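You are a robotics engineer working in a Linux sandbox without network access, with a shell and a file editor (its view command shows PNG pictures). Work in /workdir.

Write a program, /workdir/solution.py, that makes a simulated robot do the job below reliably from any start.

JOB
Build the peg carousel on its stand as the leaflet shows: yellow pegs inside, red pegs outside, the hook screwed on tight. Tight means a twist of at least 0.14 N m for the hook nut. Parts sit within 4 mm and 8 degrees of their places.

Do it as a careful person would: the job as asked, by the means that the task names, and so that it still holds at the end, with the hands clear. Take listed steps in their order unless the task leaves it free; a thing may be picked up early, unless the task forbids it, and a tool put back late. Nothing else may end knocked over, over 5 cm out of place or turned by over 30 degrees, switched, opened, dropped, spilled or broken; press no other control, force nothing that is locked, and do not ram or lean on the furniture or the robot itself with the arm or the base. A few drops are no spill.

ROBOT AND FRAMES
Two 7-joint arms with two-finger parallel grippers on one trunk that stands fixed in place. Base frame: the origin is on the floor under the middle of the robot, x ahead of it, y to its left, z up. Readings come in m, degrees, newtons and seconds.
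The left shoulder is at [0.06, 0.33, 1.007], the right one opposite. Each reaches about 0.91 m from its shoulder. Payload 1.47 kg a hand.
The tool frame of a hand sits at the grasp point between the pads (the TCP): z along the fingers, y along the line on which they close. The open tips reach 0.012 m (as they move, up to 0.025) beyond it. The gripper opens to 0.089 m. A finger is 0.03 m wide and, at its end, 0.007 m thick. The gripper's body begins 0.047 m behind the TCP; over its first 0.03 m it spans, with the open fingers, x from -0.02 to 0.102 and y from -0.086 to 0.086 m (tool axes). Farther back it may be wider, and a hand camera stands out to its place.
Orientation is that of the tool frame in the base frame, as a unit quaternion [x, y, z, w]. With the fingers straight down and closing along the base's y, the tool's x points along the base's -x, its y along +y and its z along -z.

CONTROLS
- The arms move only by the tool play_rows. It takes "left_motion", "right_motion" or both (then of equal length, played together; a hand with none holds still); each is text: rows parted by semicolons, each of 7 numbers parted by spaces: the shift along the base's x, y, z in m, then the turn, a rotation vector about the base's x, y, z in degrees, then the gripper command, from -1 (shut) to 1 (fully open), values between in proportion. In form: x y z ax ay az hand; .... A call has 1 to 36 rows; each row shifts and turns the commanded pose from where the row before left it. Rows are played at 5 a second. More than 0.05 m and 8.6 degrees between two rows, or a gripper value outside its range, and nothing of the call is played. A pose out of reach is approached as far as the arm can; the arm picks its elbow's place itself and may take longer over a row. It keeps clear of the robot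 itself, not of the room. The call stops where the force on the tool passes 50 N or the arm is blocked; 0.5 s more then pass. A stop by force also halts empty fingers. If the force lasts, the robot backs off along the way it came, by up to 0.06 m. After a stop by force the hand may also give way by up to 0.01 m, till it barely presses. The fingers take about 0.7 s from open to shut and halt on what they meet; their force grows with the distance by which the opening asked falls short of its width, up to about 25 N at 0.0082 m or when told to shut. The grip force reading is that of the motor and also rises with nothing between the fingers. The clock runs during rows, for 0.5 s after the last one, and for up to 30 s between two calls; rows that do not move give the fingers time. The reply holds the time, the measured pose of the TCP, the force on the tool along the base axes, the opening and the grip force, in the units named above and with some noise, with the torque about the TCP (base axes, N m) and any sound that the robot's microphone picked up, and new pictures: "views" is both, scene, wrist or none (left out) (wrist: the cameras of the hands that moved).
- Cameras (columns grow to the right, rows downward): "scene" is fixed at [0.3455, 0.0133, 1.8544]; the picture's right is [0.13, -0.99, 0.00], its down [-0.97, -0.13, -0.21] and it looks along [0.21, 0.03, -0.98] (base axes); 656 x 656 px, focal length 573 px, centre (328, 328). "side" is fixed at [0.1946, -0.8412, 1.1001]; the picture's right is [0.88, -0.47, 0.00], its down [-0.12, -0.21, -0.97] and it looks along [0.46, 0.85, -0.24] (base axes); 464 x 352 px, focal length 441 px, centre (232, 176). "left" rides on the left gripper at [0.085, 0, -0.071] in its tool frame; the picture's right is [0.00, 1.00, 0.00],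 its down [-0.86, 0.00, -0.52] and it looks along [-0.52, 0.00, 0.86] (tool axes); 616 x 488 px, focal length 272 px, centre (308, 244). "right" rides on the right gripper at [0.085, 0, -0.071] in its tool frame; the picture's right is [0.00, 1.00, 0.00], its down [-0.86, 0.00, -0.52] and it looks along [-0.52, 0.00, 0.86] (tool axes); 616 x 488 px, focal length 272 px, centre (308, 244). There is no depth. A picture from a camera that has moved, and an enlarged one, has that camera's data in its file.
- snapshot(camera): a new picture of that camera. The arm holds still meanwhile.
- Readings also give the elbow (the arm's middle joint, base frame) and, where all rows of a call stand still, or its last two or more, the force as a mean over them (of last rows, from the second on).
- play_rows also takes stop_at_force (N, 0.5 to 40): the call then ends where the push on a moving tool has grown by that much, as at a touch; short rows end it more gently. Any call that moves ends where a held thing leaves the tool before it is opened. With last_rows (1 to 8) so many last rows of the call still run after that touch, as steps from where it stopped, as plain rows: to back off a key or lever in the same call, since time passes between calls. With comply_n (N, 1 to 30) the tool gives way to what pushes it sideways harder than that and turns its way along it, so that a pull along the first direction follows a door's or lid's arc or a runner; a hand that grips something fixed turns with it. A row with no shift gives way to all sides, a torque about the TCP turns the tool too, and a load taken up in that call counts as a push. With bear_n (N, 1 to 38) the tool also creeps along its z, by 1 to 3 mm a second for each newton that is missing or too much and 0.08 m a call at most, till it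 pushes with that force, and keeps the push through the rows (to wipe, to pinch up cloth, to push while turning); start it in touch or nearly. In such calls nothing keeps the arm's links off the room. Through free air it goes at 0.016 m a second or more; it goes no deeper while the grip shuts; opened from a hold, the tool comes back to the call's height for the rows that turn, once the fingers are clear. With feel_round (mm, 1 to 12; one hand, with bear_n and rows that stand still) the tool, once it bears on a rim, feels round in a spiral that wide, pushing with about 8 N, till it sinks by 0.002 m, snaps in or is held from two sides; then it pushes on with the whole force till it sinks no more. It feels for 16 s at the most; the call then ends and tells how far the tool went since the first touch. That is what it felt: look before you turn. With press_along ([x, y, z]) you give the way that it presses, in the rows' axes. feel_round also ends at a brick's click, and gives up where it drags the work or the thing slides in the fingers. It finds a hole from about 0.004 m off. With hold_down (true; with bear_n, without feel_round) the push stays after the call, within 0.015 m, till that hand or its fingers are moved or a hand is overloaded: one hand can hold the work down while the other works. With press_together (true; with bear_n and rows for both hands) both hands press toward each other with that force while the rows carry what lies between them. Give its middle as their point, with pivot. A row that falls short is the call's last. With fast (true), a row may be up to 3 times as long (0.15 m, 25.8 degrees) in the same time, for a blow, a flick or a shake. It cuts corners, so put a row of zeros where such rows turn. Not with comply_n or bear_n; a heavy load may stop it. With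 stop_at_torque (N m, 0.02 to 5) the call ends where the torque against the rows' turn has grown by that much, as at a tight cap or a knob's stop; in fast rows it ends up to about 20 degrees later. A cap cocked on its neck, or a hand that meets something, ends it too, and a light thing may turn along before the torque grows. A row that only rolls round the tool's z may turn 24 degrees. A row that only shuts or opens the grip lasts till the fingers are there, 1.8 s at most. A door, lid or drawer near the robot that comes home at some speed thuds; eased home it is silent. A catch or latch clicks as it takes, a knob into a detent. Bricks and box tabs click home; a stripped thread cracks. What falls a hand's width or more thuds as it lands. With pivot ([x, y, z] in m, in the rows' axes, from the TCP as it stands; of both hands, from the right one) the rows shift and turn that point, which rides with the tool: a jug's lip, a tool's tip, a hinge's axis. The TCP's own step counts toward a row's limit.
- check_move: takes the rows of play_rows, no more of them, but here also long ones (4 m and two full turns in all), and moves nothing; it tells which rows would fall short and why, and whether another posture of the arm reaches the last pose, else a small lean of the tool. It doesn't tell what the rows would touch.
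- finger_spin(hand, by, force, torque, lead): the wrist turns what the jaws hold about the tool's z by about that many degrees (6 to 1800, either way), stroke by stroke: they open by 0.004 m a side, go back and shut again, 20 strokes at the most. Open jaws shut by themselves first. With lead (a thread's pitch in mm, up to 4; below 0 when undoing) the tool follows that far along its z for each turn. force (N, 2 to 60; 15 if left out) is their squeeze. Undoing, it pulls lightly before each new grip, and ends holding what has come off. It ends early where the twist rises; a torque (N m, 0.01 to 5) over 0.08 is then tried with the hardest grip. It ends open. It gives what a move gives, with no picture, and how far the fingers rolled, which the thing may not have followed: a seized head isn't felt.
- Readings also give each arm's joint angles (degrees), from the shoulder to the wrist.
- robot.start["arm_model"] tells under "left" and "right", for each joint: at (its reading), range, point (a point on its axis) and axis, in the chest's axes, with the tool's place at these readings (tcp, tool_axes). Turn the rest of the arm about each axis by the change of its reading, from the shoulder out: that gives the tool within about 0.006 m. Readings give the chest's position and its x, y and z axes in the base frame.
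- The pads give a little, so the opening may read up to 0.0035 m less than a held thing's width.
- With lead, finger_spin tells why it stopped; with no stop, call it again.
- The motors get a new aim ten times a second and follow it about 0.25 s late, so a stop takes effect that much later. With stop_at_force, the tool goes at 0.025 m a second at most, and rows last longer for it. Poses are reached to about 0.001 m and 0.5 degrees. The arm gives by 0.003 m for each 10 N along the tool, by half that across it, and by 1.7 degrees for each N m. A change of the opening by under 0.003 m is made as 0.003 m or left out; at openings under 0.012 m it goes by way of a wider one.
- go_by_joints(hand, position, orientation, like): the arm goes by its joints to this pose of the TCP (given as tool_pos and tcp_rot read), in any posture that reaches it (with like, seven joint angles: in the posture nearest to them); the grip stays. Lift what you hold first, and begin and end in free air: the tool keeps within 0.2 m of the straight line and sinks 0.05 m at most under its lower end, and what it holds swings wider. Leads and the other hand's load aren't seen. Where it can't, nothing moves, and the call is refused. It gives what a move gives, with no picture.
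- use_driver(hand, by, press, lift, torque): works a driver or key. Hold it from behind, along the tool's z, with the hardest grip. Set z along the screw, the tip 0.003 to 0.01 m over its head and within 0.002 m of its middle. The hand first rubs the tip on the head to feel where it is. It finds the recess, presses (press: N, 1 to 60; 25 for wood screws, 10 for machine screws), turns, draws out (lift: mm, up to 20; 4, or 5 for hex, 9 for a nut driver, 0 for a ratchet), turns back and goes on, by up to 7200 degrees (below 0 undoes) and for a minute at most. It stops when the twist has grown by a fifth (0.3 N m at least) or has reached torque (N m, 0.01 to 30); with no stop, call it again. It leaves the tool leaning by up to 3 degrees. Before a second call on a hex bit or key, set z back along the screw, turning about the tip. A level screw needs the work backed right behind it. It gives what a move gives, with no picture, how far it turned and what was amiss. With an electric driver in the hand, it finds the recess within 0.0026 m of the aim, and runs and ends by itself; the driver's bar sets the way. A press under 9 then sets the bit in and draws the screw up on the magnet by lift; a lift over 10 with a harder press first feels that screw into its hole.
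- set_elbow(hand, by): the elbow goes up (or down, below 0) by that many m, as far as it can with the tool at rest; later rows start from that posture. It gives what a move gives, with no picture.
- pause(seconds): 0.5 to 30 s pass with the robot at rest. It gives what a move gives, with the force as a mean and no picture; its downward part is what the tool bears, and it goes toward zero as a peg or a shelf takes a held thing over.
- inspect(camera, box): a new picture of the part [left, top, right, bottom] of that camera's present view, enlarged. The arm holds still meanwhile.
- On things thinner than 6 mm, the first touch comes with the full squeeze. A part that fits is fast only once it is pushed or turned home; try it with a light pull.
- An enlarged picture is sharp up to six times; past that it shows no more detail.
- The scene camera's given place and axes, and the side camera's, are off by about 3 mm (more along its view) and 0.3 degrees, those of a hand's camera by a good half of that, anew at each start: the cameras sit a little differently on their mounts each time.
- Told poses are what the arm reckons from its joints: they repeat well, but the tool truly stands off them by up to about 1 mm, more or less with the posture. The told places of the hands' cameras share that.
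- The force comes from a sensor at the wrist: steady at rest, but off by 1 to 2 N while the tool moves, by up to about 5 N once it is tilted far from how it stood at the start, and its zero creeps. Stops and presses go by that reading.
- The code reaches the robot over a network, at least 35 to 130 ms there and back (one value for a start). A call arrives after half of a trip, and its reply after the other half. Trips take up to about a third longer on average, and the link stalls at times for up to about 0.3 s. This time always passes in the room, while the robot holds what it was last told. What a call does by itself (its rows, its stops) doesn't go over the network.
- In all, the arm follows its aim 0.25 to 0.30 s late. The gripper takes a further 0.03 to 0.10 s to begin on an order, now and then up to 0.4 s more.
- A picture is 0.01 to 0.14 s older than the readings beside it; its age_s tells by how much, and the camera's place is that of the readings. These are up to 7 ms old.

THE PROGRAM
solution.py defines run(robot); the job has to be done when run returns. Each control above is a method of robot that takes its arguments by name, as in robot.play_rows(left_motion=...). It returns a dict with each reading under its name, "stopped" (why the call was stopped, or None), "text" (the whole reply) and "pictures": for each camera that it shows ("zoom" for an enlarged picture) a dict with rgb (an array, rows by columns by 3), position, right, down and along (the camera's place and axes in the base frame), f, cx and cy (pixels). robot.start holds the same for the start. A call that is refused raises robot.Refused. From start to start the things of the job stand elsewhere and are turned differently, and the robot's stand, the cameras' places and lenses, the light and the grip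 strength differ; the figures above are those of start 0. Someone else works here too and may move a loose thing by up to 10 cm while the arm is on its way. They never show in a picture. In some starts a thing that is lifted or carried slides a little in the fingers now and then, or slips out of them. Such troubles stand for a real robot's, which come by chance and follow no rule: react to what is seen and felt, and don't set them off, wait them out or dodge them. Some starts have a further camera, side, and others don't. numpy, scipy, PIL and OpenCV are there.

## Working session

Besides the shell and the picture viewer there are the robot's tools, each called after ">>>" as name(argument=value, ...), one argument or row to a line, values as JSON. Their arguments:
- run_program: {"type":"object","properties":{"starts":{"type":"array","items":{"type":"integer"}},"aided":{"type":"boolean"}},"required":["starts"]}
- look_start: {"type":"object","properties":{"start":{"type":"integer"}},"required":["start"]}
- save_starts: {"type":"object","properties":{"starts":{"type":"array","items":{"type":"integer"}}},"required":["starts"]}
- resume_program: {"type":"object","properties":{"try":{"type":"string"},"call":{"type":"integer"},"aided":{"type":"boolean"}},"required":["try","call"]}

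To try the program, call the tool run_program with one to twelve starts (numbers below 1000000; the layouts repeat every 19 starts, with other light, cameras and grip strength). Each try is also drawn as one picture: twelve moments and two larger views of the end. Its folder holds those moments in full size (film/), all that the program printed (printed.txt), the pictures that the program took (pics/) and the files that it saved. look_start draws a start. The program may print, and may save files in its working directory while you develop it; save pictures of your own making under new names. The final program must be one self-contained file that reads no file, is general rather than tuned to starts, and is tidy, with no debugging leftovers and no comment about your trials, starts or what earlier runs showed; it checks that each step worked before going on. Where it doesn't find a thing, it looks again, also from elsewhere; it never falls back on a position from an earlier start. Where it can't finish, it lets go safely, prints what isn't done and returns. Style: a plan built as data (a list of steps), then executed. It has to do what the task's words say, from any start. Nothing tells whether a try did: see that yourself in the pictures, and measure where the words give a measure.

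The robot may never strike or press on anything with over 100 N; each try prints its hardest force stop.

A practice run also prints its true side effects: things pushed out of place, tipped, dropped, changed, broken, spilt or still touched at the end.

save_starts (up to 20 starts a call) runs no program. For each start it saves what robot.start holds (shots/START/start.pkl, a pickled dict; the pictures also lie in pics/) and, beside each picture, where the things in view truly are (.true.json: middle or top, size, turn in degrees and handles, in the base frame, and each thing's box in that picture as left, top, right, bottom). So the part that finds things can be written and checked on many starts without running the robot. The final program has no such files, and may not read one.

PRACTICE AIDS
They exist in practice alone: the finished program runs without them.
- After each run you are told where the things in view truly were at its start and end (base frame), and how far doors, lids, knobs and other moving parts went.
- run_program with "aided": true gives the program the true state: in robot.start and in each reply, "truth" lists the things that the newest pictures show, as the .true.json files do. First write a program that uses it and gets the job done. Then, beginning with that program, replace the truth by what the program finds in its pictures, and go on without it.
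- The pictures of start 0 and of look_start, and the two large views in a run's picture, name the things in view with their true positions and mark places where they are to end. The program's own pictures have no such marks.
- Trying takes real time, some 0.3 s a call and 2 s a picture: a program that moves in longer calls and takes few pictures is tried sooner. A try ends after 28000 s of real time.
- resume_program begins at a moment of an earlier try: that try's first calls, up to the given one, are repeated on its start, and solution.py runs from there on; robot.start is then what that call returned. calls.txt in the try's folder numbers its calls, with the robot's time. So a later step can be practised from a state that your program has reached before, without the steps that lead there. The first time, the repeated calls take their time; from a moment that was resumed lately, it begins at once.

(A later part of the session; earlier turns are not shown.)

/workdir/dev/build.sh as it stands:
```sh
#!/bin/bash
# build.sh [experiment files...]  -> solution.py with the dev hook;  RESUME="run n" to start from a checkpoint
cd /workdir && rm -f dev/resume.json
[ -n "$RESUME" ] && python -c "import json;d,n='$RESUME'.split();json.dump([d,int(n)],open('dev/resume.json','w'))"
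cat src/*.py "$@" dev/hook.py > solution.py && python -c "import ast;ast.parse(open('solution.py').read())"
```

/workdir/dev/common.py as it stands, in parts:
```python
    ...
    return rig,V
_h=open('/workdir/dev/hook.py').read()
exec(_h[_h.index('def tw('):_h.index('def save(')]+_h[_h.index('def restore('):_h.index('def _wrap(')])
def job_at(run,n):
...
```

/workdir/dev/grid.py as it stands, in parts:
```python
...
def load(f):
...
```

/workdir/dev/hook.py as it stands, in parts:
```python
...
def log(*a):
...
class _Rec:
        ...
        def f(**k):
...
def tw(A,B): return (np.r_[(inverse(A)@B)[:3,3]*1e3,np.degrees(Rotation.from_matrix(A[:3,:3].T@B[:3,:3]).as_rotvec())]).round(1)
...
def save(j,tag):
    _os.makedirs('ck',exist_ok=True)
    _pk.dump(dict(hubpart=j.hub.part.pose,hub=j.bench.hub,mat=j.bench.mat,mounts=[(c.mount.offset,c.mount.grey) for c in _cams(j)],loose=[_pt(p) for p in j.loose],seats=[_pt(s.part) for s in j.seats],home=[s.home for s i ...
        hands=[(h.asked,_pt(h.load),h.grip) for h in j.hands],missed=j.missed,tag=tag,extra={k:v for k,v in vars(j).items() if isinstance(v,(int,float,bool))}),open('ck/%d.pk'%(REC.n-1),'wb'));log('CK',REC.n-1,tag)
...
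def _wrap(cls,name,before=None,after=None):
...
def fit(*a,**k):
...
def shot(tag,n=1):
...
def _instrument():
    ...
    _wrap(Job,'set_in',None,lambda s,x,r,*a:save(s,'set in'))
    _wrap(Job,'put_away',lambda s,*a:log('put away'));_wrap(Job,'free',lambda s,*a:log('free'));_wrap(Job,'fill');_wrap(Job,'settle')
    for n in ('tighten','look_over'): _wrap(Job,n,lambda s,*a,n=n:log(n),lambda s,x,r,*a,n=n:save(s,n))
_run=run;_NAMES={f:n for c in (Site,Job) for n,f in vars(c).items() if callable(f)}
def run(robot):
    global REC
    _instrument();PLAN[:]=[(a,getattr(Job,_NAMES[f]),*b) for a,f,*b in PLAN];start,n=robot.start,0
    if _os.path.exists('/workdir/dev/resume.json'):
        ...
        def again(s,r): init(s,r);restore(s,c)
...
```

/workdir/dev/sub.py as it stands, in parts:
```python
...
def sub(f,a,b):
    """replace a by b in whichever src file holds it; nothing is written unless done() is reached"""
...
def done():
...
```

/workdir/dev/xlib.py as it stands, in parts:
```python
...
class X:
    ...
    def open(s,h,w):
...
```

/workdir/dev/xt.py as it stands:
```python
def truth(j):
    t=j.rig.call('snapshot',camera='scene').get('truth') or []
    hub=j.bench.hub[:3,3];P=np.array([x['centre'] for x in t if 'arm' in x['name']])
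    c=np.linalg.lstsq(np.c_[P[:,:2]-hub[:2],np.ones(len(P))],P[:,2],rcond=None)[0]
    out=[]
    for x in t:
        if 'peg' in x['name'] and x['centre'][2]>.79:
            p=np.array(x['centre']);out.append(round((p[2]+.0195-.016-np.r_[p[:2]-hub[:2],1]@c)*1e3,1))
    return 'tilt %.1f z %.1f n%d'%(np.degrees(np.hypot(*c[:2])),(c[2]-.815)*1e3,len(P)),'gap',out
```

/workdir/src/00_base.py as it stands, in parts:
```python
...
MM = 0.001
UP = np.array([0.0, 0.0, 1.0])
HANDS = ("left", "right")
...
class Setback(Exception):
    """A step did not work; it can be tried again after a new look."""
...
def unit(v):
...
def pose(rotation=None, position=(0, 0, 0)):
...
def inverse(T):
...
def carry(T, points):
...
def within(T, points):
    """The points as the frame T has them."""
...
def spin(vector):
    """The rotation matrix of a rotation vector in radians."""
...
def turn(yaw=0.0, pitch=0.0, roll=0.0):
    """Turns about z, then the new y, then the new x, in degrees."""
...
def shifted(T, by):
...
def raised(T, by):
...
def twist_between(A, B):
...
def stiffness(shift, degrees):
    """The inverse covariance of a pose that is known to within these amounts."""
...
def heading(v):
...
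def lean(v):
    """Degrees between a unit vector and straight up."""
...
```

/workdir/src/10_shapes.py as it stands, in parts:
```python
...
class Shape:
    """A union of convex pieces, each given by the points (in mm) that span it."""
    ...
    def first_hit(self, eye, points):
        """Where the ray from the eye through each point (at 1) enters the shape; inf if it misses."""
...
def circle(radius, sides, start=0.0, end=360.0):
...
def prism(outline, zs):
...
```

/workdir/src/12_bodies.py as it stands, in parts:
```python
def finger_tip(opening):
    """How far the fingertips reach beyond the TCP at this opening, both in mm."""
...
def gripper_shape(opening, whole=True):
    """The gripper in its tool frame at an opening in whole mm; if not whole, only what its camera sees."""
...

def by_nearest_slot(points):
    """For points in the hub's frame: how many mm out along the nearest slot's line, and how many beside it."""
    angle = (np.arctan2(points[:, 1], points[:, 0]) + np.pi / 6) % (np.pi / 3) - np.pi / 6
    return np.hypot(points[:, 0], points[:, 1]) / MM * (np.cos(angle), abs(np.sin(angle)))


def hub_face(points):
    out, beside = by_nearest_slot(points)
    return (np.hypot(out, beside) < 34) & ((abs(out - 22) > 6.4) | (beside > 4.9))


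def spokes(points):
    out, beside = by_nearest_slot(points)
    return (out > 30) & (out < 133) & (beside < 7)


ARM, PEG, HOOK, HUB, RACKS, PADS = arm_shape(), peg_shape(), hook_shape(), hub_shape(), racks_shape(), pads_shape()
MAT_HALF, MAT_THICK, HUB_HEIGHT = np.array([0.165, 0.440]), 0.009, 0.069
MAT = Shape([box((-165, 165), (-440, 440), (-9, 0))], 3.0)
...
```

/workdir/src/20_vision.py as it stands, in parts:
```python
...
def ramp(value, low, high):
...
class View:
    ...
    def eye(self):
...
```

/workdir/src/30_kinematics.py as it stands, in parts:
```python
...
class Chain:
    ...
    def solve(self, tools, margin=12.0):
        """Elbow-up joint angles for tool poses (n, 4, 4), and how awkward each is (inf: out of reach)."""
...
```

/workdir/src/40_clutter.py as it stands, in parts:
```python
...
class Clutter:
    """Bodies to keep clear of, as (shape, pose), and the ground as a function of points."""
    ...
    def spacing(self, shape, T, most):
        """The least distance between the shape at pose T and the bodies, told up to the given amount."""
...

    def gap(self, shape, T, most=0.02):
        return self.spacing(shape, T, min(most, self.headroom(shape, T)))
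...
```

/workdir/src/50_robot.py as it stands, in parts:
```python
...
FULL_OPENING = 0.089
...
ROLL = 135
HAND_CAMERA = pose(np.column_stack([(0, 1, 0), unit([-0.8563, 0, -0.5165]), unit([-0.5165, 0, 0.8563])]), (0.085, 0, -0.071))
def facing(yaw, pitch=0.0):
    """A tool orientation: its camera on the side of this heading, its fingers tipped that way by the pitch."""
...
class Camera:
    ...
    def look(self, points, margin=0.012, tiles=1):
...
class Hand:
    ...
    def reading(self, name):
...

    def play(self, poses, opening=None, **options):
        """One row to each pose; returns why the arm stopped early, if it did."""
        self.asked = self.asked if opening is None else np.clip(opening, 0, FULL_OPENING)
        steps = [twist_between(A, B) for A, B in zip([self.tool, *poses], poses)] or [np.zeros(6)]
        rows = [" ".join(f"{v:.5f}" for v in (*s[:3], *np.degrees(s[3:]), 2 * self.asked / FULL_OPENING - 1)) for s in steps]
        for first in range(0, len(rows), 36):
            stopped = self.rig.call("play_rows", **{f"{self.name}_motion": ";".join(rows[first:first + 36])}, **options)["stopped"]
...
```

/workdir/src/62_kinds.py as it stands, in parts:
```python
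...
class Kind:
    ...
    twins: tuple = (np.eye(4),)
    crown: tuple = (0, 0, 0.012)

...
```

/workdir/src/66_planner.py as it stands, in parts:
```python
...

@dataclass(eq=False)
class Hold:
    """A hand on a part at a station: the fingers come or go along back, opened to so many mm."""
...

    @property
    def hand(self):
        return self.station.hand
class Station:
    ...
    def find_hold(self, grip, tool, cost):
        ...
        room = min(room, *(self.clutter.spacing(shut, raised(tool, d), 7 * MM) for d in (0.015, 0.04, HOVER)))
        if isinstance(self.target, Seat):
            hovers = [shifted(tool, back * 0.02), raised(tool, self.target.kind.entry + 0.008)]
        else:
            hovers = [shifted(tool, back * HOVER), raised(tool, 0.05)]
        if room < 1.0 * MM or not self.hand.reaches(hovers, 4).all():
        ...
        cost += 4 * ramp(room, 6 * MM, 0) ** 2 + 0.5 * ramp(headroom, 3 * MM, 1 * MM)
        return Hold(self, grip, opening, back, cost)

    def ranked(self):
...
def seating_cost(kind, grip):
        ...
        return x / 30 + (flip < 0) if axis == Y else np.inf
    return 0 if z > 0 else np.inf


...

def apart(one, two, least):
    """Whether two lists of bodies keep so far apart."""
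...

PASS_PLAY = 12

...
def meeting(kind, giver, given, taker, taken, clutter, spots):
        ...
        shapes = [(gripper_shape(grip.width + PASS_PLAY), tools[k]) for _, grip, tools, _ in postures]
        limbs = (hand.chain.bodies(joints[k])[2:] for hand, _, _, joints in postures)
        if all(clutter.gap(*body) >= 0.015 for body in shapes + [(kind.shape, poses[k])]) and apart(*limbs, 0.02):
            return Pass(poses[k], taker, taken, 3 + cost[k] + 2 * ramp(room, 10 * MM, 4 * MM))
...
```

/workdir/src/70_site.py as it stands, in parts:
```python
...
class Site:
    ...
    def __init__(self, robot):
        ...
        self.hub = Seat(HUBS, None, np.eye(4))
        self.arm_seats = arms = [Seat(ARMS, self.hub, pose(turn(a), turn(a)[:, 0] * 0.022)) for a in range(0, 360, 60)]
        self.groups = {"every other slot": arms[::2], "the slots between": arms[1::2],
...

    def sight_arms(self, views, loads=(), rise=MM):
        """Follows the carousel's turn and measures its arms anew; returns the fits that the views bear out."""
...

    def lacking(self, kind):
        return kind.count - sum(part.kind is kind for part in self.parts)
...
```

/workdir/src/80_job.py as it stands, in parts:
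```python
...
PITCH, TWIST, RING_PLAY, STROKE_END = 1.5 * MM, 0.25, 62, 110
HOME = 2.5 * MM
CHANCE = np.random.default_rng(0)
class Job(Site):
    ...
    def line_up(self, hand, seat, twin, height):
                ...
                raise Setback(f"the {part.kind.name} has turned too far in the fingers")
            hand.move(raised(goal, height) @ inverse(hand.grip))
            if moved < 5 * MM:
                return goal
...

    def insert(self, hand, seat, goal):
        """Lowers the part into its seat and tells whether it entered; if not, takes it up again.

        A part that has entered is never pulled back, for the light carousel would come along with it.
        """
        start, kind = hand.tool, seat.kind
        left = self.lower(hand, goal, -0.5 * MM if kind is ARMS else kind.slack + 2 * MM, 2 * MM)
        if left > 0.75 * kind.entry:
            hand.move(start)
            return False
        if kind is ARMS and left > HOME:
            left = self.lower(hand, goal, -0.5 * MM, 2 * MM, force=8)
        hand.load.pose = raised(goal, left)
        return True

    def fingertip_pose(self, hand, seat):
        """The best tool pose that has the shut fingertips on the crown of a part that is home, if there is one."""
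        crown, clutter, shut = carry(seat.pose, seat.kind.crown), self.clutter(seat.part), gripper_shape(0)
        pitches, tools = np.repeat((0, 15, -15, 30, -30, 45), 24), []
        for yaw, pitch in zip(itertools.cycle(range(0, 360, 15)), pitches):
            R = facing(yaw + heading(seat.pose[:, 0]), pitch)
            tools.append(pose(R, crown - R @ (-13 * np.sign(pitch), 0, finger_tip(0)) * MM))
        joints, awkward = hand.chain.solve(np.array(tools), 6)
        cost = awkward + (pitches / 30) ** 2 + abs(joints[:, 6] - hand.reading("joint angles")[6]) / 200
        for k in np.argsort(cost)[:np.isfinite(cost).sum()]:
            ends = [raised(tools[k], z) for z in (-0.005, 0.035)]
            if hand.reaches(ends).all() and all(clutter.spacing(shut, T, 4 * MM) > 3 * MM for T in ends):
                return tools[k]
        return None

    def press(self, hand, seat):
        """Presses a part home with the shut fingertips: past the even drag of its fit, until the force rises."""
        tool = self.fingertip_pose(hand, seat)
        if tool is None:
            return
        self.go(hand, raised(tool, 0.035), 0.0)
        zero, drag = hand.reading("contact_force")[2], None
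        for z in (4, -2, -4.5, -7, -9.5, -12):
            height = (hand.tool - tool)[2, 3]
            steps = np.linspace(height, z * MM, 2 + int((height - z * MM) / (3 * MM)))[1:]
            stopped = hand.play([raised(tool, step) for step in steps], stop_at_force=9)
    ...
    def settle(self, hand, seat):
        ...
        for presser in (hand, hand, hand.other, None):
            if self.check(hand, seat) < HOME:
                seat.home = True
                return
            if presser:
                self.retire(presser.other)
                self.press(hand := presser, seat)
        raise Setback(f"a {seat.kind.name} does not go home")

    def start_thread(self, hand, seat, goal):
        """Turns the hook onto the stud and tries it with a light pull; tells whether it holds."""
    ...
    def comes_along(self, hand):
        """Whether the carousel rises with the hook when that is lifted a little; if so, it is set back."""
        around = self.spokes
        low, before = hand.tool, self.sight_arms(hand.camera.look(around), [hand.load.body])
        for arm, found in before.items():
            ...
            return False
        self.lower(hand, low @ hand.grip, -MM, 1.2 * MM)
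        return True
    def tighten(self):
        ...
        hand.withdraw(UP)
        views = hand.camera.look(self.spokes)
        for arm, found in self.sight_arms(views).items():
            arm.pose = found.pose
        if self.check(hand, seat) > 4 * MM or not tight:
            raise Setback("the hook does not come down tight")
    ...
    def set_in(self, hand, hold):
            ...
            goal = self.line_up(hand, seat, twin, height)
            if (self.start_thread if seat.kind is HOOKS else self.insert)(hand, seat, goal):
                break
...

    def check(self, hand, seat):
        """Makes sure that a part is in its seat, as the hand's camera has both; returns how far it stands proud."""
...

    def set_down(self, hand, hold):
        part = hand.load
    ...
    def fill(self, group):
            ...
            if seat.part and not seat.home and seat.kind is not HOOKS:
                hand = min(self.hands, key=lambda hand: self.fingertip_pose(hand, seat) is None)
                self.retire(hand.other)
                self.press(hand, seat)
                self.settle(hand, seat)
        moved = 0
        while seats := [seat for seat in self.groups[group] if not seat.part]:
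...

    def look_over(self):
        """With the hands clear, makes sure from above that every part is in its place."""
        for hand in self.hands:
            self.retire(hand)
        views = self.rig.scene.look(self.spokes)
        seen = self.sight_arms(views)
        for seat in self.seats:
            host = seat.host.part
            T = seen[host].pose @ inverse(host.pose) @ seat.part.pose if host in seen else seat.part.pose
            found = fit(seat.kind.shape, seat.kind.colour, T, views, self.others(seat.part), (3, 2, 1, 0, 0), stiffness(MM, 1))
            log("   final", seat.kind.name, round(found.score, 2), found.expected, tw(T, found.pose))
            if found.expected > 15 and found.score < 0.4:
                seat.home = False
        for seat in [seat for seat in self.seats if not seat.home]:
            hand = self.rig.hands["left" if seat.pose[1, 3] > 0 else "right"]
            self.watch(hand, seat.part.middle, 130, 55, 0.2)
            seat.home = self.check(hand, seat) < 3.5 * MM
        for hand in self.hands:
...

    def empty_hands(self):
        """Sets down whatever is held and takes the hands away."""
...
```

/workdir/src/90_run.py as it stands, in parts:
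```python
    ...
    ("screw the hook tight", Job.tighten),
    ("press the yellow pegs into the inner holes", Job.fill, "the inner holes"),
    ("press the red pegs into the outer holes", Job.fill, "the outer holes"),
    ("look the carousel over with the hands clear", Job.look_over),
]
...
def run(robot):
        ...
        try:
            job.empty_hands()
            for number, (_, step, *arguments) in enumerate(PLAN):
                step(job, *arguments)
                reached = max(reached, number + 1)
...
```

```bash
cd /workdir && cp -r src bak/src_030 && cat > /tmp/e1.py <<'E'
exec(open('dev/sub.py').read())
import re
# shapes
sub('10','''def spokes(points):
    out, beside = by_nearest_slot(points)
    return (out > 30) & (out < 133) & (beside < 7)


''','')
sub('10','''MAT_HALF, MAT_THICK''','''SLOTS = [pose(turn(a), turn(a)[:, 0] * 0.022) for a in range(0, 360, 60)]
STAR = Shape([carry(slot, hull.points) / MM for slot in SLOTS for hull in ARM.hulls], 3.0)
MAT_HALF, MAT_THICK''')
sub('10','''def by_nearest_slot(points):
    """For points in the hub's frame: how many mm out along the nearest slot's line, and how many beside it."""
    angle = (np.arctan2(points[:, 1], points[:, 0]) + np.pi / 6) % (np.pi / 3) - np.pi / 6
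    return np.hypot(points[:, 0], points[:, 1]) / MM * (np.cos(angle), abs(np.sin(angle)))


def hub_face(points):
    out, beside = by_nearest_slot(points)
''','''def hub_face(points):
    """Which points, in the hub's frame, are on its top face and not in a slot."""
    angle = (np.arctan2(points[:, 1], points[:, 0]) + np.pi / 6) % (np.pi / 3) - np.pi / 6
    out, beside = np.hypot(points[:, 0], points[:, 1]) / MM * (np.cos(angle), abs(np.sin(angle)))
''')
# robot
sub('50','''    def play(self, poses, opening=None, **options):
        """One row to each pose; returns why the arm stopped early, if it did."""
        self.asked = self.asked if opening is None else np.clip(opening, 0, FULL_OPENING)
        steps = [twist_between(A, B) for A, B in zip([self.tool, *poses], poses)] or [np.zeros(6)]
        rows = [" ".join(f"{v:.5f}" for v in (*s[:3], *np.degrees(s[3:]), 2 * self.asked / FULL_OPENING - 1)) for s in steps]
''','''    def rows(self, poses):
        steps = [twist_between(A, B) for A, B in zip([self.tool, *poses], poses)] or [np.zeros(6)]
        return [" ".join(f"{v:.5f}" for v in (*s[:3], *np.degrees(s[3:]), 2 * self.asked / FULL_OPENING - 1)) for s in steps]

    def play(self, poses, opening=None, **options):
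        """One row to each pose, with the new opening from half way on; returns why the arm stopped early, if it did."""
        rows = self.rows(poses)[:max(0, min(len(poses) // 2, len(poses) - 5))]
        self.asked = self.asked if opening is None else np.clip(opening, 0, FULL_OPENING)
        rows += self.rows(poses)[len(rows):]
''')
sub('50','''    @property
    def holds(self):''','''    def home_in(self, goal):
        """Goes to a pose, and repeats what the friction of the joints has left of the way."""
        self.move(goal)
        for _ in range(3):
            if np.linalg.norm((self.tool - goal)[:2, 3]) > 0.7 * MM:
                self.play([goal])

    @property
    def holds(self):''')
# planner
s=open('src/66_planner.py').read()
a=s.index('def apart(');b=s.index('PASS_PLAY = 12')
sub('66',s[a:b],'''def apart(clutter, bodies, least):
    return all(clutter.spacing(*body, least) >= least for body in bodies)


PRESS_HOVER = 0.05


def fingertip_poses(hand, point, clutter):
    """The best tool poses that have the shut fingertips on a point, as (cost, hand, pose, the arm's bodies)."""
    turns = np.array(list(itertools.product(range(0, 360, 15), (0, 15, -15, 30, -30, 45, -45))))
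    tools = np.array([pose(facing(*t), point - facing(*t) @ (-13 * np.sign(t[1]), 0, finger_tip(0)) * MM) for t in turns])
    joints, awkward = hand.chain.solve(tools, 6)
    cost = awkward + (turns[:, 1] / 35) ** 2 + abs(joints[:, 6] - hand.reading("joint angles")[6]) / 300
    shut, options = gripper_shape(0), []
    for k in np.argsort(cost)[:np.isfinite(cost).sum()]:
        ends = [raised(tools[k], z) for z in (-0.004, PRESS_HOVER / 2, PRESS_HOVER)]
        if hand.reaches(ends).all() and all(clutter.spacing(shut, T, 5 * MM) > 4 * MM for T in ends):
            options.append((cost[k], hand, tools[k], [(shut, tools[k]), *hand.chain.bodies(joints[k])[1:]]))
    return options[:60]


def pressing_poses(hands, points, clutter):
    """A hand and its tool pose for each of one or two points that are to be pressed together, if there are any."""
    best, chosen = np.inf, None
    for order in itertools.permutations(hands, len(points)):
        firsts, *seconds = [fingertip_poses(hand, point, clutter) for hand, point in zip(order, points)]
        for cost, hand, tool, bodies in firsts:
            if not seconds and cost < best:
                best, chosen = cost, {hand: tool}
            taken = seconds and cost < best and Clutter(bodies, None)
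            for more, other, other_tool, other_bodies in seconds[0] if taken else ():
                if cost + more >= best:
                    break
                room = min(taken.spacing(*body, 0.05) for body in other_bodies)
                if room > 0.015 and (total := cost + more + 2 * ramp(room, 0.05, 0.015)) < best:
                    best, chosen = total, {hand: tool, other: other_tool}
    return chosen


''')
sub('66','''        limbs = (hand.chain.bodies(joints[k])[2:] for hand, _, _, joints in postures)
        if all(clutter.gap(*body) >= 0.015 for body in shapes + [(kind.shape, poses[k])]) and apart(*limbs, 0.02):''',
'''        one, two = (hand.chain.bodies(joints[k])[2:] for hand, _, _, joints in postures)
        if all(clutter.gap(*body) >= 0.015 for body in shapes + [(kind.shape, poses[k])]) and apart(Clutter(one, None), two, 0.02):''')
sub('66','''    return 0 if z > 0 else np.inf
''','''    return 1.0 * (axis != Y) if z > 0 else np.inf
''')
sub('66','''        return Hold(self, grip, opening, back, cost)
''','''        if isinstance(self.target, Seat):
            cost += 3 * self.clutter.hidden((hovers[1] @ HAND_CAMERA)[:3, 3], carry(self.target.pose, MOUTH)).mean()
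        return Hold(self, grip, opening, back, cost)
''')
sub('66','''@dataclass(eq=False)
class Hold:''','''MOUTH = prism(circle(14, 8)[:-1], [3]) * MM


@dataclass(eq=False)
class Hold:''')
sub('40','''    def gap(self''','''    def hidden(self, eye, points):
        """Which points the bodies hide from the eye."""
        return np.min([shape.first_hit(within(T, eye), within(T, points)) for shape, T in self.bodies], axis=0) < 1

    def gap(self''')
# site
sub('70','''[Seat(ARMS, self.hub, pose(turn(a), turn(a)[:, 0] * 0.022)) for a in range(0, 360, 60)]''','''[Seat(ARMS, self.hub, slot) for slot in SLOTS]''')
s=open('src/70_site.py').read()
a=s.index('    def sight_arms(');b=s.index('    def lacking(')
sub('70',s[a:b],'''    def tipped(self, toward, degrees):
        """The hub's pose when the carousel has tipped toward a point, over the rim on which it stands."""
        hub = self.hub.part.pose
        out = unit((toward - hub[:3, 3]) * (1, 1, 0))
        rim = pose(None, hub[:3, 3] + 0.02 * out - 0.035 * UP)
        return rim @ pose(spin(np.cross(UP, out) * np.radians(degrees))) @ inverse(rim) @ hub

    def sight_carousel(self, hand, guesses, reaches=(4, 3, 2, 1, 1, 0, 0)):
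        """The hub's pose as the hand's camera has its six arms, fitted as one from the best of the guesses."""
        views = hand.camera.look(self.spokes)
        others = self.others(*(seat.part for seat in self.arm_seats)) + ([hand.load.body] if hand.load else [])
        fits = [fit(STAR, "blue", T, views, others, reaches, stiffness(3 * MM, 3), doubt=0.1 * MM) for T in guesses]
        best = max(fits, key=lambda f: f.merit)
        log("   star", [(round(f.score, 2), f.expected) for f in fits], tw(self.hub.part.pose, best.pose))
        _FITS.append((STAR, best, others)); shot("star")
        if best.score < 0.25:
            raise Setback("the carousel cannot be made out")
        return best.pose

''')
# job
s=open('src/80_job.py').read()
a=s.index('    def insert(');b=s.index('    def start_thread(')
sub('80',s[a:b],'''    def insert(self, hand, seat, goal):
        """Lowers an arm into its slot and tells whether it entered; if not, takes it up again."""
        start, left = hand.tool, self.lower(hand, goal, -0.5 * MM, 2 * MM)
        if left > 0.75 * seat.kind.entry:
            hand.move(start)
            return False
        if left > HOME:
            left = self.lower(hand, goal, -0.5 * MM, 2 * MM, force=10)
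        hand.load.pose = raised(goal, left)
        return True

    def hang(self, hand, seat, goal):
        """Lowers a peg into its hole as far as it goes freely and tells whether it entered; if not, takes it up again.

        The light carousel would tip under a peg that misses rather than stop it, so the first dip is watched.
        """
        start, mouth = hand.tool, goal[:3, 3]
        before = self.sight_carousel(hand, [self.hub.part.pose])
        dip = seat.kind.entry - self.lower(hand, goal, seat.kind.entry - DIP, 1.5 * MM)
        tipped = self.tipped(mouth, np.degrees(dip / (np.linalg.norm(mouth - before[:3, 3]) - 0.02)))
        after = self.sight_carousel(hand, [before, tipped @ inverse(self.hub.part.pose) @ before])
        sunk = (mouth - carry(after @ inverse(before), mouth))[2]
        log("   dip %.1f sunk %.1f" % (dip * 1e3, sunk * 1e3), tw(goal, hand.load.pose))
        if dip < DIP / 2 or sunk > dip / 2:
            hand.move(start)
            return False
        hand.load.pose = raised(goal, self.lower(hand, goal, seat.kind.slack + 2 * MM, 2 * MM))
        return True

    def arm_end(self, number):
        """What is uppermost at the outer end of an arm, and the point where it can be held down."""
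        arm, hole = self.arm_seats[number % 6], self.groups["the outer holes"][number % 6]
        return (hole.part, carry(hole.pose, hole.kind.crown)) if hole.part else (arm.part, carry(arm.pose, (0.093, 0, 0.012)))

    def press(self, *targets):
        """Presses a part at a point with the shut fingertips, past the even drag of its fit, until the force rises.

        With a second target, the other hand holds that down meanwhile, so that the carousel cannot tip.
        Returns how far above the point the part has come to a stop.
        """
        parts, points = zip(*targets)
        tools = pressing_poses(self.hands, points, self.clutter(*parts))
        if not tools:
            raise Setback(f"the fingers cannot get at the {parts[0].kind.name} to press it")
        presser = next(iter(tools))

        def poses(z):
            return {hand: raised(tool, z if hand is presser else max(z - PRESS_HOVER / 2, min(z, 0))) for hand, tool in tools.items()}

        def travel(start, end, **options):
            path = [poses(z) for z in np.linspace(start, end, 2 + int(abs(end - start) / (3 * MM)))[1:]]
            motions = {f"{hand.name}_motion": ";".join(hand.rows([step[hand] for step in path])) for hand in tools}
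            return self.rig.call("play_rows", **motions, **options)["stopped"]

        hovers = sorted(poses(PRESS_HOVER).items(), key=lambda item: np.linalg.norm((item[0].tool - item[1])[:3, 3]))
        self.retire(hovers[0][0].other)
        for hand, hover in hovers:
            self.go(hand, hover, 0.0)
        zero, forces, height = presser.reading("contact_force")[2], [], np.inf
        for start, end in itertools.pairwise((PRESS_HOVER, 5 * MM, 0, -1.5 * MM, -3 * MM, -4.5 * MM)):
            stopped = travel(start, end, stop_at_force=20)
            forces.append(presser.reading("contact_force")[2] - zero)
            log("   press", end * 1e3, [(((h.tool - T)[:3, 3] * 1e3).round(1), h.reading("contact_force")[2]) for h, T in tools.items()], round(forces[-1], 1))
            if stopped or forces[-1] > forces[0] + 3:
                height = np.mean([(hand.tool - tool)[2, 3] for hand, tool in tools.items()])
                break
        travel(end, PRESS_HOVER)
        return height

    def settle(self, hand, seat):
        """Looks at a part in its seat and presses it home, unless it is an arm that is home already."""
        proud, targets = self.check(hand, seat), [(seat.part, carry(seat.pose, seat.kind.crown))]
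        if seat.kind is not ARMS:
            proud = self.press(*targets, self.arm_end(self.arm_seats.index(seat.host) + 3))
        elif proud > HOME:
            proud = self.press(*targets)
        if proud > HOME:
            raise Setback(f"a {seat.kind.name} does not go home")
        seat.part.pose, seat.home = raised(seat.part.pose, (seat.pose - seat.part.pose)[2, 3]), True

    def level(self):
        """Looks how the carousel sits on its stand and, while it is tipped, presses its high side down."""
        if not all(seat.part for seat in self.arm_seats):
            return
        for attempt in range(4):
            hub = self.hub.part.pose
            hand = self.rig.hands[HANDS[attempt % 2 if hub[1, 3] > 0 else 1 - attempt % 2]]
            self.watch(hand, hub[:3, 3], 150, 45, 0.3)
            guesses = [self.about_hub(yaw) @ hub for yaw in (-4, 4)] + [self.tipped(seat.pose[:3, 3], 6) for seat in self.arm_seats]
            found = self.sight_carousel(hand, [hub] + guesses, (10, 7, 5, 4, 3, 2, 1, 1, 0, 0))
            self.turn_carousel(heading(found[:3, 0] @ hub[:3, :3]))
            if lean(found[:3, 2]) < 1.5:
                return
            highest = np.argmax([(found @ slot)[2, 3] for slot in SLOTS])
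            self.press(self.arm_end(highest), self.arm_end(highest + 3))
        raise Setback("the carousel does not sit level on its stand")

''')
a=s.index('        around = self.spokes\n');b=s.index('        self.lower(hand, low @ hand.grip')
sub('80',s[a:b],'''        low, hub = hand.tool, self.hub.part.pose
        before = self.sight_carousel(hand, [self.about_hub(yaw) @ hub for yaw in (0, -4, 4)])
        self.turn_carousel(heading(before[:3, 0] @ hub[:3, :3]))
        for _ in range(4):
            if (hand.tool - low)[2, 3] < 3 * MM:
                hand.play([raised(hand.tool, d * MM) for d in (1, 2, 3)])
        lift = (hand.tool - low)[2, 3]
        rise = (self.sight_carousel(hand, [before, raised(before, lift)]) - before)[2, 3]
        log("   rise", rise, lift)
        if rise < lift / 2:
            return False
''')
sub('80','''        views = hand.camera.look(self.spokes)
        for arm, found in self.sight_arms(views).items():
            arm.pose = found.pose
''','')
sub('80','''        self.check(hand, seat)
        hook.pose = pose(turn(heading(hook.pose[:, 0])), hook.pose[:3, 3])
        roll = ring_roll(hand.reading("joint angles")[6] - 90)
        hand.move(hand.drawn_in(raised(at(roll), 0.02)), at(roll), step=0.012, stop_at_force=8)
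''','''        self.check(hand, seat)
        hook.pose = pose(turn(heading(hook.pose[:, 0])), hook.pose[:3, 3])
        roll = ring_roll(-ROLL - 10)
        self.go(hand, hand.drawn_in(raised(at(roll), 0.03)), RING_PLAY * MM)
        hand.move(at(roll), step=0.012, stop_at_force=8)
''')
sub('80','''            hand.move(raised(goal, height) @ inverse(hand.grip))
''','''            hand.home_in(raised(goal, height) @ inverse(hand.grip))
''')
sub('80','''(self.start_thread if seat.kind is HOOKS else self.insert)(hand, seat, goal)''','''{ARMS: self.insert, HOOKS: self.start_thread}.get(seat.kind, self.hang)(hand, seat, goal)''')
a=s.index('    def check(');b=s.index('    def set_down(')
sub('80',s[a:b],'''    def sight_seated(self, hand, seat):
        """Measures a part in its seat, as the hand's camera has both; tells whether it is seen to be there."""
        part, host, fits = seat.part, seat.host.part, []
        views = hand.camera.look(np.vstack([part.corners, host.outline]), 0.008)
        seen = self.sight(host, views, []) if host.kind is ARMS else None
        place = (seen.pose if seen else host.pose) @ seat.offset
        for height in sorted((0, 7 * MM, 14 * MM), key=lambda height: abs(height - seat.misfit(part.pose)[1])):
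            fits.append(fit(part.kind.shape, part.kind.colour, pose(part.pose[:3, :3], place[:3, 3] + UP * height), views,
                            self.others(part), (4, 3, 2, 1, 0, 0, 0), stiffness((0.5 * MM, 0.5 * MM, 4 * MM), 2), doubt=0.1 * MM))
            if fits[-1].score > 0.75:
                break
        best = max(fits, key=lambda f: f.score)
        beside, proud, askew = seat.misfit(best.pose, place)
        log("   check", part.kind.name, [round(f.score, 2) for f in fits], best.expected, "beside %.1f proud %.1f askew %.1f" % (beside * 1e3, proud * 1e3, askew))
        shot("check")
        if best.score < 0.4 or best.expected < 20 or beside > 5 * MM or askew > 12:
            return False
        part.pose = best.pose if host.kind is HUBS else seat.pose @ inverse(place) @ best.pose
        return True

    def check(self, hand, seat):
        """Makes sure that a part is in its seat, if need be from other sides; returns how far it stands proud."""
        part, nearest = seat.part, self.rig.hands["left" if seat.pose[1, 3] > 0 else "right"]
        if hand and self.sight_seated(hand, seat) or any(
                self.watch(looker, part.middle, azimuth, 55, 0.2) and self.sight_seated(looker, seat)
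                for looker, azimuth in ((nearest, 130), (nearest, 60), (nearest.other, 150))):
            return seat.misfit(part.pose)[1]
        seat.part, seat.home = None, False
        self.lose(part)
        raise Setback(f"the {part.kind.name} is not in its place")

''')
sub('80','''                hand = min(self.hands, key=lambda hand: self.fingertip_pose(hand, seat) is None)
                self.retire(hand.other)
                self.press(hand, seat)
                self.settle(hand, seat)
''','''                self.settle(None, seat)
''')
a=s.index('    def look_over(');b=s.index('    def empty_hands(')
sub('80',s[a:b],'''    def look_over(self):
        """With the hands clear, makes sure from above that every part is in its place."""
        for hand in self.hands:
            self.retire(hand)
        views = self.rig.scene.look(self.spokes)
        for seat in self.seats:
            part = seat.part
            found = fit(part.kind.shape, part.kind.colour, part.pose, views, self.others(part), (3, 2, 1, 0, 0), stiffness(MM, 1))
            log("   final", seat.kind.name, round(found.score, 2), found.expected, tw(part.pose, found.pose))
            if found.expected > 15 and found.score < 0.4:
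                seat.home = self.check(None, seat) < 3.5 * MM
        for hand in self.hands:
            self.retire(hand)
        if not all(seat.home for seat in self.seats):
            raise Setback("a part has come loose")

''')
sub('80','HOME = 2.5 * MM','HOME, DIP = 2.5 * MM, 7 * MM')
sub('90','''    ("press the yellow pegs''','''    ("see that the carousel sits level", Job.level),
    ("press the yellow pegs''')
sub('90','''    ("look the carousel over''','''    ("see that the carousel still sits level", Job.level),
    ("look the carousel over''')
sub('90','''            job.empty_hands()
            for number''','''            job.empty_hands()
            job.level()
            for number''')
sub('62','''    crown: tuple = (0, 0, 0.012)''','''    crown: tuple = (-0.002, 0, 0.012)''')
done()
E
python /tmp/e1.py && cat > dev/t_pair.py <<'E'
exec(open('/workdir/dev/common.py').read())
j=job_at('023',282);mat0=j.bench.mat.copy();hub0=j.bench.hub.copy()
for hx,hy in ((.68,0),(.68,.09),(.68,-.11),(.63,0),(.58,-.1),(.58,0)):
  for yaw in (0,15,30,45):
    hub=pose(turn(yaw),(hx,hy,hub0[2,3]));j.bench=Bench(hub,shifted(mat0,(hub-hub0)[:3,3]));j.hub.part=Part(HUBS,hub);j.loose=[]
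    for s in j.seats: s.part=None
    out=[];t=time.time()
    for s in j.seats[:7]: s.part=Part(s.kind,s.pose)
    for g in ('the inner holes','the outer holes'):
        S=j.groups[g]
        for k,s in enumerate(S):
            s.part=Part(s.kind,s.pose)
            parts,points=zip((s.part,carry(s.pose,s.kind.crown)),j.arm_end(k+3))
            r=pressing_poses(j.hands,points,j.clutter(*parts))
            out.append('NONE ' if r is None else '%2.0f/%2.0f'%tuple(lean(-T[:3,2]) for T in r.values()))
    print(hx,hy,yaw,*out,'%.1fs'%(time.time()-t),flush=True)
E
python dev/t_pair.py
```

```text
edited ['12_bodies.py', '50_robot.py', '66_planner.py', '40_clutter.py', '70_site.py', '80_job.py', '90_run.py', '62_kinds.py']
0.68 0 0 30/30 15/ 0  0/15 30/30  0/15 15/ 0 30/30 15/ 0  0/15 30/30  0/15 15/ 0 11.6s
0.68 0 15 30/15  0/ 0 15/15 15/30  0/ 0 15/ 0 30/15  0/ 0  0/15 15/30  0/ 0 15/ 0 11.3s
0.68 0 30 15/15  0/ 0  0/30  0/30  0/ 0 30/ 0 30/ 0  0/ 0  0/30  0/30  0/ 0 30/ 0 11.2s
0.68 0 45 15/15  0/ 0 15/30 15/15  0/ 0 30/15 15/ 0  0/ 0 15/30  0/15  0/ 0 30/15 11.8s
0.68 0.09 0 30/30  0/15  0/15 30/30  0/15 15/ 0 30/30 15/ 0  0/15 30/30  0/15 15/ 0 11.5s
0.68 0.09 15 15/30  0/ 0  0/30 15/30 15/ 0 30/ 0 30/15  0/ 0  0/30 15/30  0/ 0 30/ 0 11.6s
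0.68 0.09 30 15/15  0/ 0  0/30 15/15 15/ 0 30/ 0 15/15  0/ 0  0/30 15/15  0/ 0 30/ 0 11.5s
0.68 0.09 45 15/15  0/15 15/45 15/15 15/ 0 30/15 15/ 0  0/15 15/30  0/15 15/ 0 45/ 0 12.2s
0.68 -0.11 0 30/30 15/ 0 15/ 0 30/30  0/15 15/ 0 30/30 15/ 0  0/ 0 30/30  0/15  0/ 0 12.1s
0.68 -0.11 15 30/15 15/ 0 15/15 15/45  0/15 15/15 45/ 0 15/ 0  0/15  0/45  0/15 15/ 0 11.8s
0.68 -0.11 30 30/ 0 15/ 0  0/30  0/30  0/15 30/ 0 30/ 0 15/ 0  0/30  0/30  0/15 30/ 0 11.6s
0.68 -0.11 45 30/ 0 15/ 0 15/30  0/30  0/ 0 15/30 30/ 0  0/ 0 15/30  0/30  0/ 0 30/15 11.9s
0.63 0 0 30/15 15/ 0  0/15 30/30  0/15 15/ 0 30/30  0/ 0  0/ 0 15/30  0/ 0  0/ 0 17.1s
0.63 0 15 15/15  0/ 0  0/15 30/15  0/ 0 15/ 0 15/15  0/ 0  0/15 15/15  0/ 0 15/ 0 17.8s
0.63 0 30 15/15  0/ 0  0/30 15/15  0/ 0 15/15 15/15  0/ 0  0/15 15/15  0/ 0 15/ 0 17.9s
0.63 0 45  0/15  0/ 0 15/30 15/15  0/ 0 15/15 15/ 0  0/ 0  0/30  0/15  0/ 0 30/ 0 18.8s
0.58 -0.1 0 15/30  0/ 0  0/15 15/30  0/ 0 15/ 0 30/15  0/ 0  0/ 0 15/30  0/ 0  0/ 0 22.8s
0.58 -0.1 15 15/15  0/ 0 15/ 0 15/15  0/ 0 15/ 0 15/15  0/ 0  0/15 15/15  0/ 0  0/ 0 21.3s
0.58 -0.1 30 15/15  0/ 0 15/15 15/15  0/ 0 15/15 15/ 0  0/ 0  0/15  0/15  0/ 0 15/ 0 21.1s
0.58 -0.1 45 15/ 0  0/ 0 15/30  0/15  0/ 0 15/15 15/ 0  0/ 0 15/15  0/15  0/ 0 15/15 21.2s
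0.58 0 0 15/30  0/15  0/15 30/15 15/ 0 15/ 0 15/30  0/ 0  0/ 0 30/15  0/ 0  0/ 0 23.3s
0.58 0 15  0/30  0/ 0  0/15 15/15  0/ 0 15/ 0 15/15  0/ 0  0/ 0 15/15  0/ 0  0/ 0 24.6s
0.58 0 30 15/15  0/ 0 15/15 15/15  0/ 0 15/ 0  0/15  0/ 0  0/15 15/ 0  0/ 0 15/ 0 24.4s
0.58 0 45  0/15  0/ 0 15/15 15/ 0  0/ 0 15/15  0/ 0  0/ 0 15/15  0/ 0  0/ 0 15/15 23.8s
```

```bash
cd /workdir && python - <<'E'
exec(open('dev/sub.py').read())
sub('/workdir/dev/hook.py',"_wrap(Job,'fill');_wrap(Job,'settle')","_wrap(Job,'fill');_wrap(Job,'settle',None,lambda s,x,r,*a:AIDED and log('   TRUE',truth(s)));_wrap(Job,'hang',None,lambda s,x,r,*a:AIDED and log('   TRUE',r,truth(s)));_wrap(Job,'press',None,lambda s,x,r,*a:log('   pressed to %.1f'%(r*1e3)))")
sub('/workdir/dev/hook.py',"    global REC\n","    global REC,AIDED\n    AIDED='truth' in robot.start\n")
sub('/workdir/dev/hook.py',"for n in ('tighten','look_over')","for n in ('tighten','level','look_over')")
sub('/workdir/dev/hook.py',"_run=run;",open('dev/xt.py').read().replace("    hub=j.bench","    if sum('arm' in x['name'] and x['centre'][2]>.8 for x in t)<3: return None\n    hub=j.bench").replace("if 'arm' in x['name']])","if 'arm' in x['name'] and x['centre'][2]>.785])")+"_run=run;")
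done()
E
RESUME="023_start0 282" dev/build.sh && echo ok
```

```text
edited ['hook.py']
ok
```

>>> resume_program(
  try="023_start0",
  call=282,
  aided=true,
)

```text
start 0: the program ran to its end; ended at 1809 s after 646 calls; force stops 0; side effects: none; picture: runs/031_start0/film.png
truly, at the start (base frame, m): carousel arm middle [0.788, 0.211, 0.756], turned 65.0 degrees; hanging peg middle [0.485, -0.372, 0.77], turned -31.0 degrees; hanging peg middle [0.663, -0.309, 0.779], turned 42.0 degrees; carousel arm middle [0.531, 0.239, 0.754], turned 161.0 degrees; hanging peg middle [0.718, -0.161, 0.779], turned -52.0 degrees; hanging peg middle [0.737, -0.261, 0.779], turned 159.0 degrees; carousel arm middle [0.712, 0.311, 0.771], turned 6.0 degrees; hanging peg middle [0.62, -0.43, 0.779], turned -54.0 degrees; hanging peg middle [0.523, -0.034, 0.779], turned 48.0 degrees; carousel arm middle [0.675, 0.258, 0.768], turned 0.0 degrees; hanging peg middle [0.58, -0.419, 0.779], turned -84.0 degrees; hanging peg middle [0.542, -0.294, 0.779], turned 74.0 degrees; carousel arm middle [0.613, 0.421, 0.756], turned 172.0 degrees; hanging peg middle [0.732, -0.113, 0.779], turned 92.0 degrees; hanging peg middle [0.744, -0.329, 0.779], turned -150.0 degrees; carousel arm middle [0.626, 0.107, 0.756], turned 12.0 degrees
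truly, at the end (base frame, m): carousel arm middle [0.614, -0.045, 0.815], turned -151.0 degrees; hanging peg middle [0.613, -0.046, 0.811], turned 29.0 degrees; hanging peg middle [0.673, -0.132, 0.811], turned -95.0 degrees; carousel arm middle [0.618, 0.031, 0.815], turned 146.0 degrees; hanging peg middle [0.676, -0.087, 0.811], turned 89.0 degrees; hanging peg middle [0.578, 0.058, 0.811], turned -34.0 degrees; carousel arm middle [0.676, -0.085, 0.815], turned -93.0 degrees; hanging peg middle [0.687, 0.066, 0.811], turned 84.0 degrees; hanging peg middle [0.572, -0.068, 0.811], turned -149.0 degrees; carousel arm middle [0.686, 0.064, 0.815], turned 85.0 degrees; hanging peg middle [0.749, 0.021, 0.811], turned 25.0 degrees; hanging peg middle [0.781, -0.079, 0.811], turned -33.0 degrees; carousel arm middle [0.742, -0.052, 0.815], turned -34.0 degrees; hanging peg middle [0.617, 0.032, 0.811], turned 143.0 degrees; hanging peg middle [0.691, 0.112, 0.811], turned -97.0 degrees; carousel arm middle [0.748, 0.02, 0.815], turned 24.0 degrees
Setback: the yellow peg has turned too far in the fingers.
Setback: the yellow peg has turned too far in the fingers.
Setback: the yellow peg is not in its place.
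Setback: the yellow peg does not lie as it did.
Setback: a red peg does not go home.
Setback: the red peg does not go into its place.
Setback: a red peg does not go home.
The carousel is built.
real 1932 s, cpu 80 s, calls 929
```

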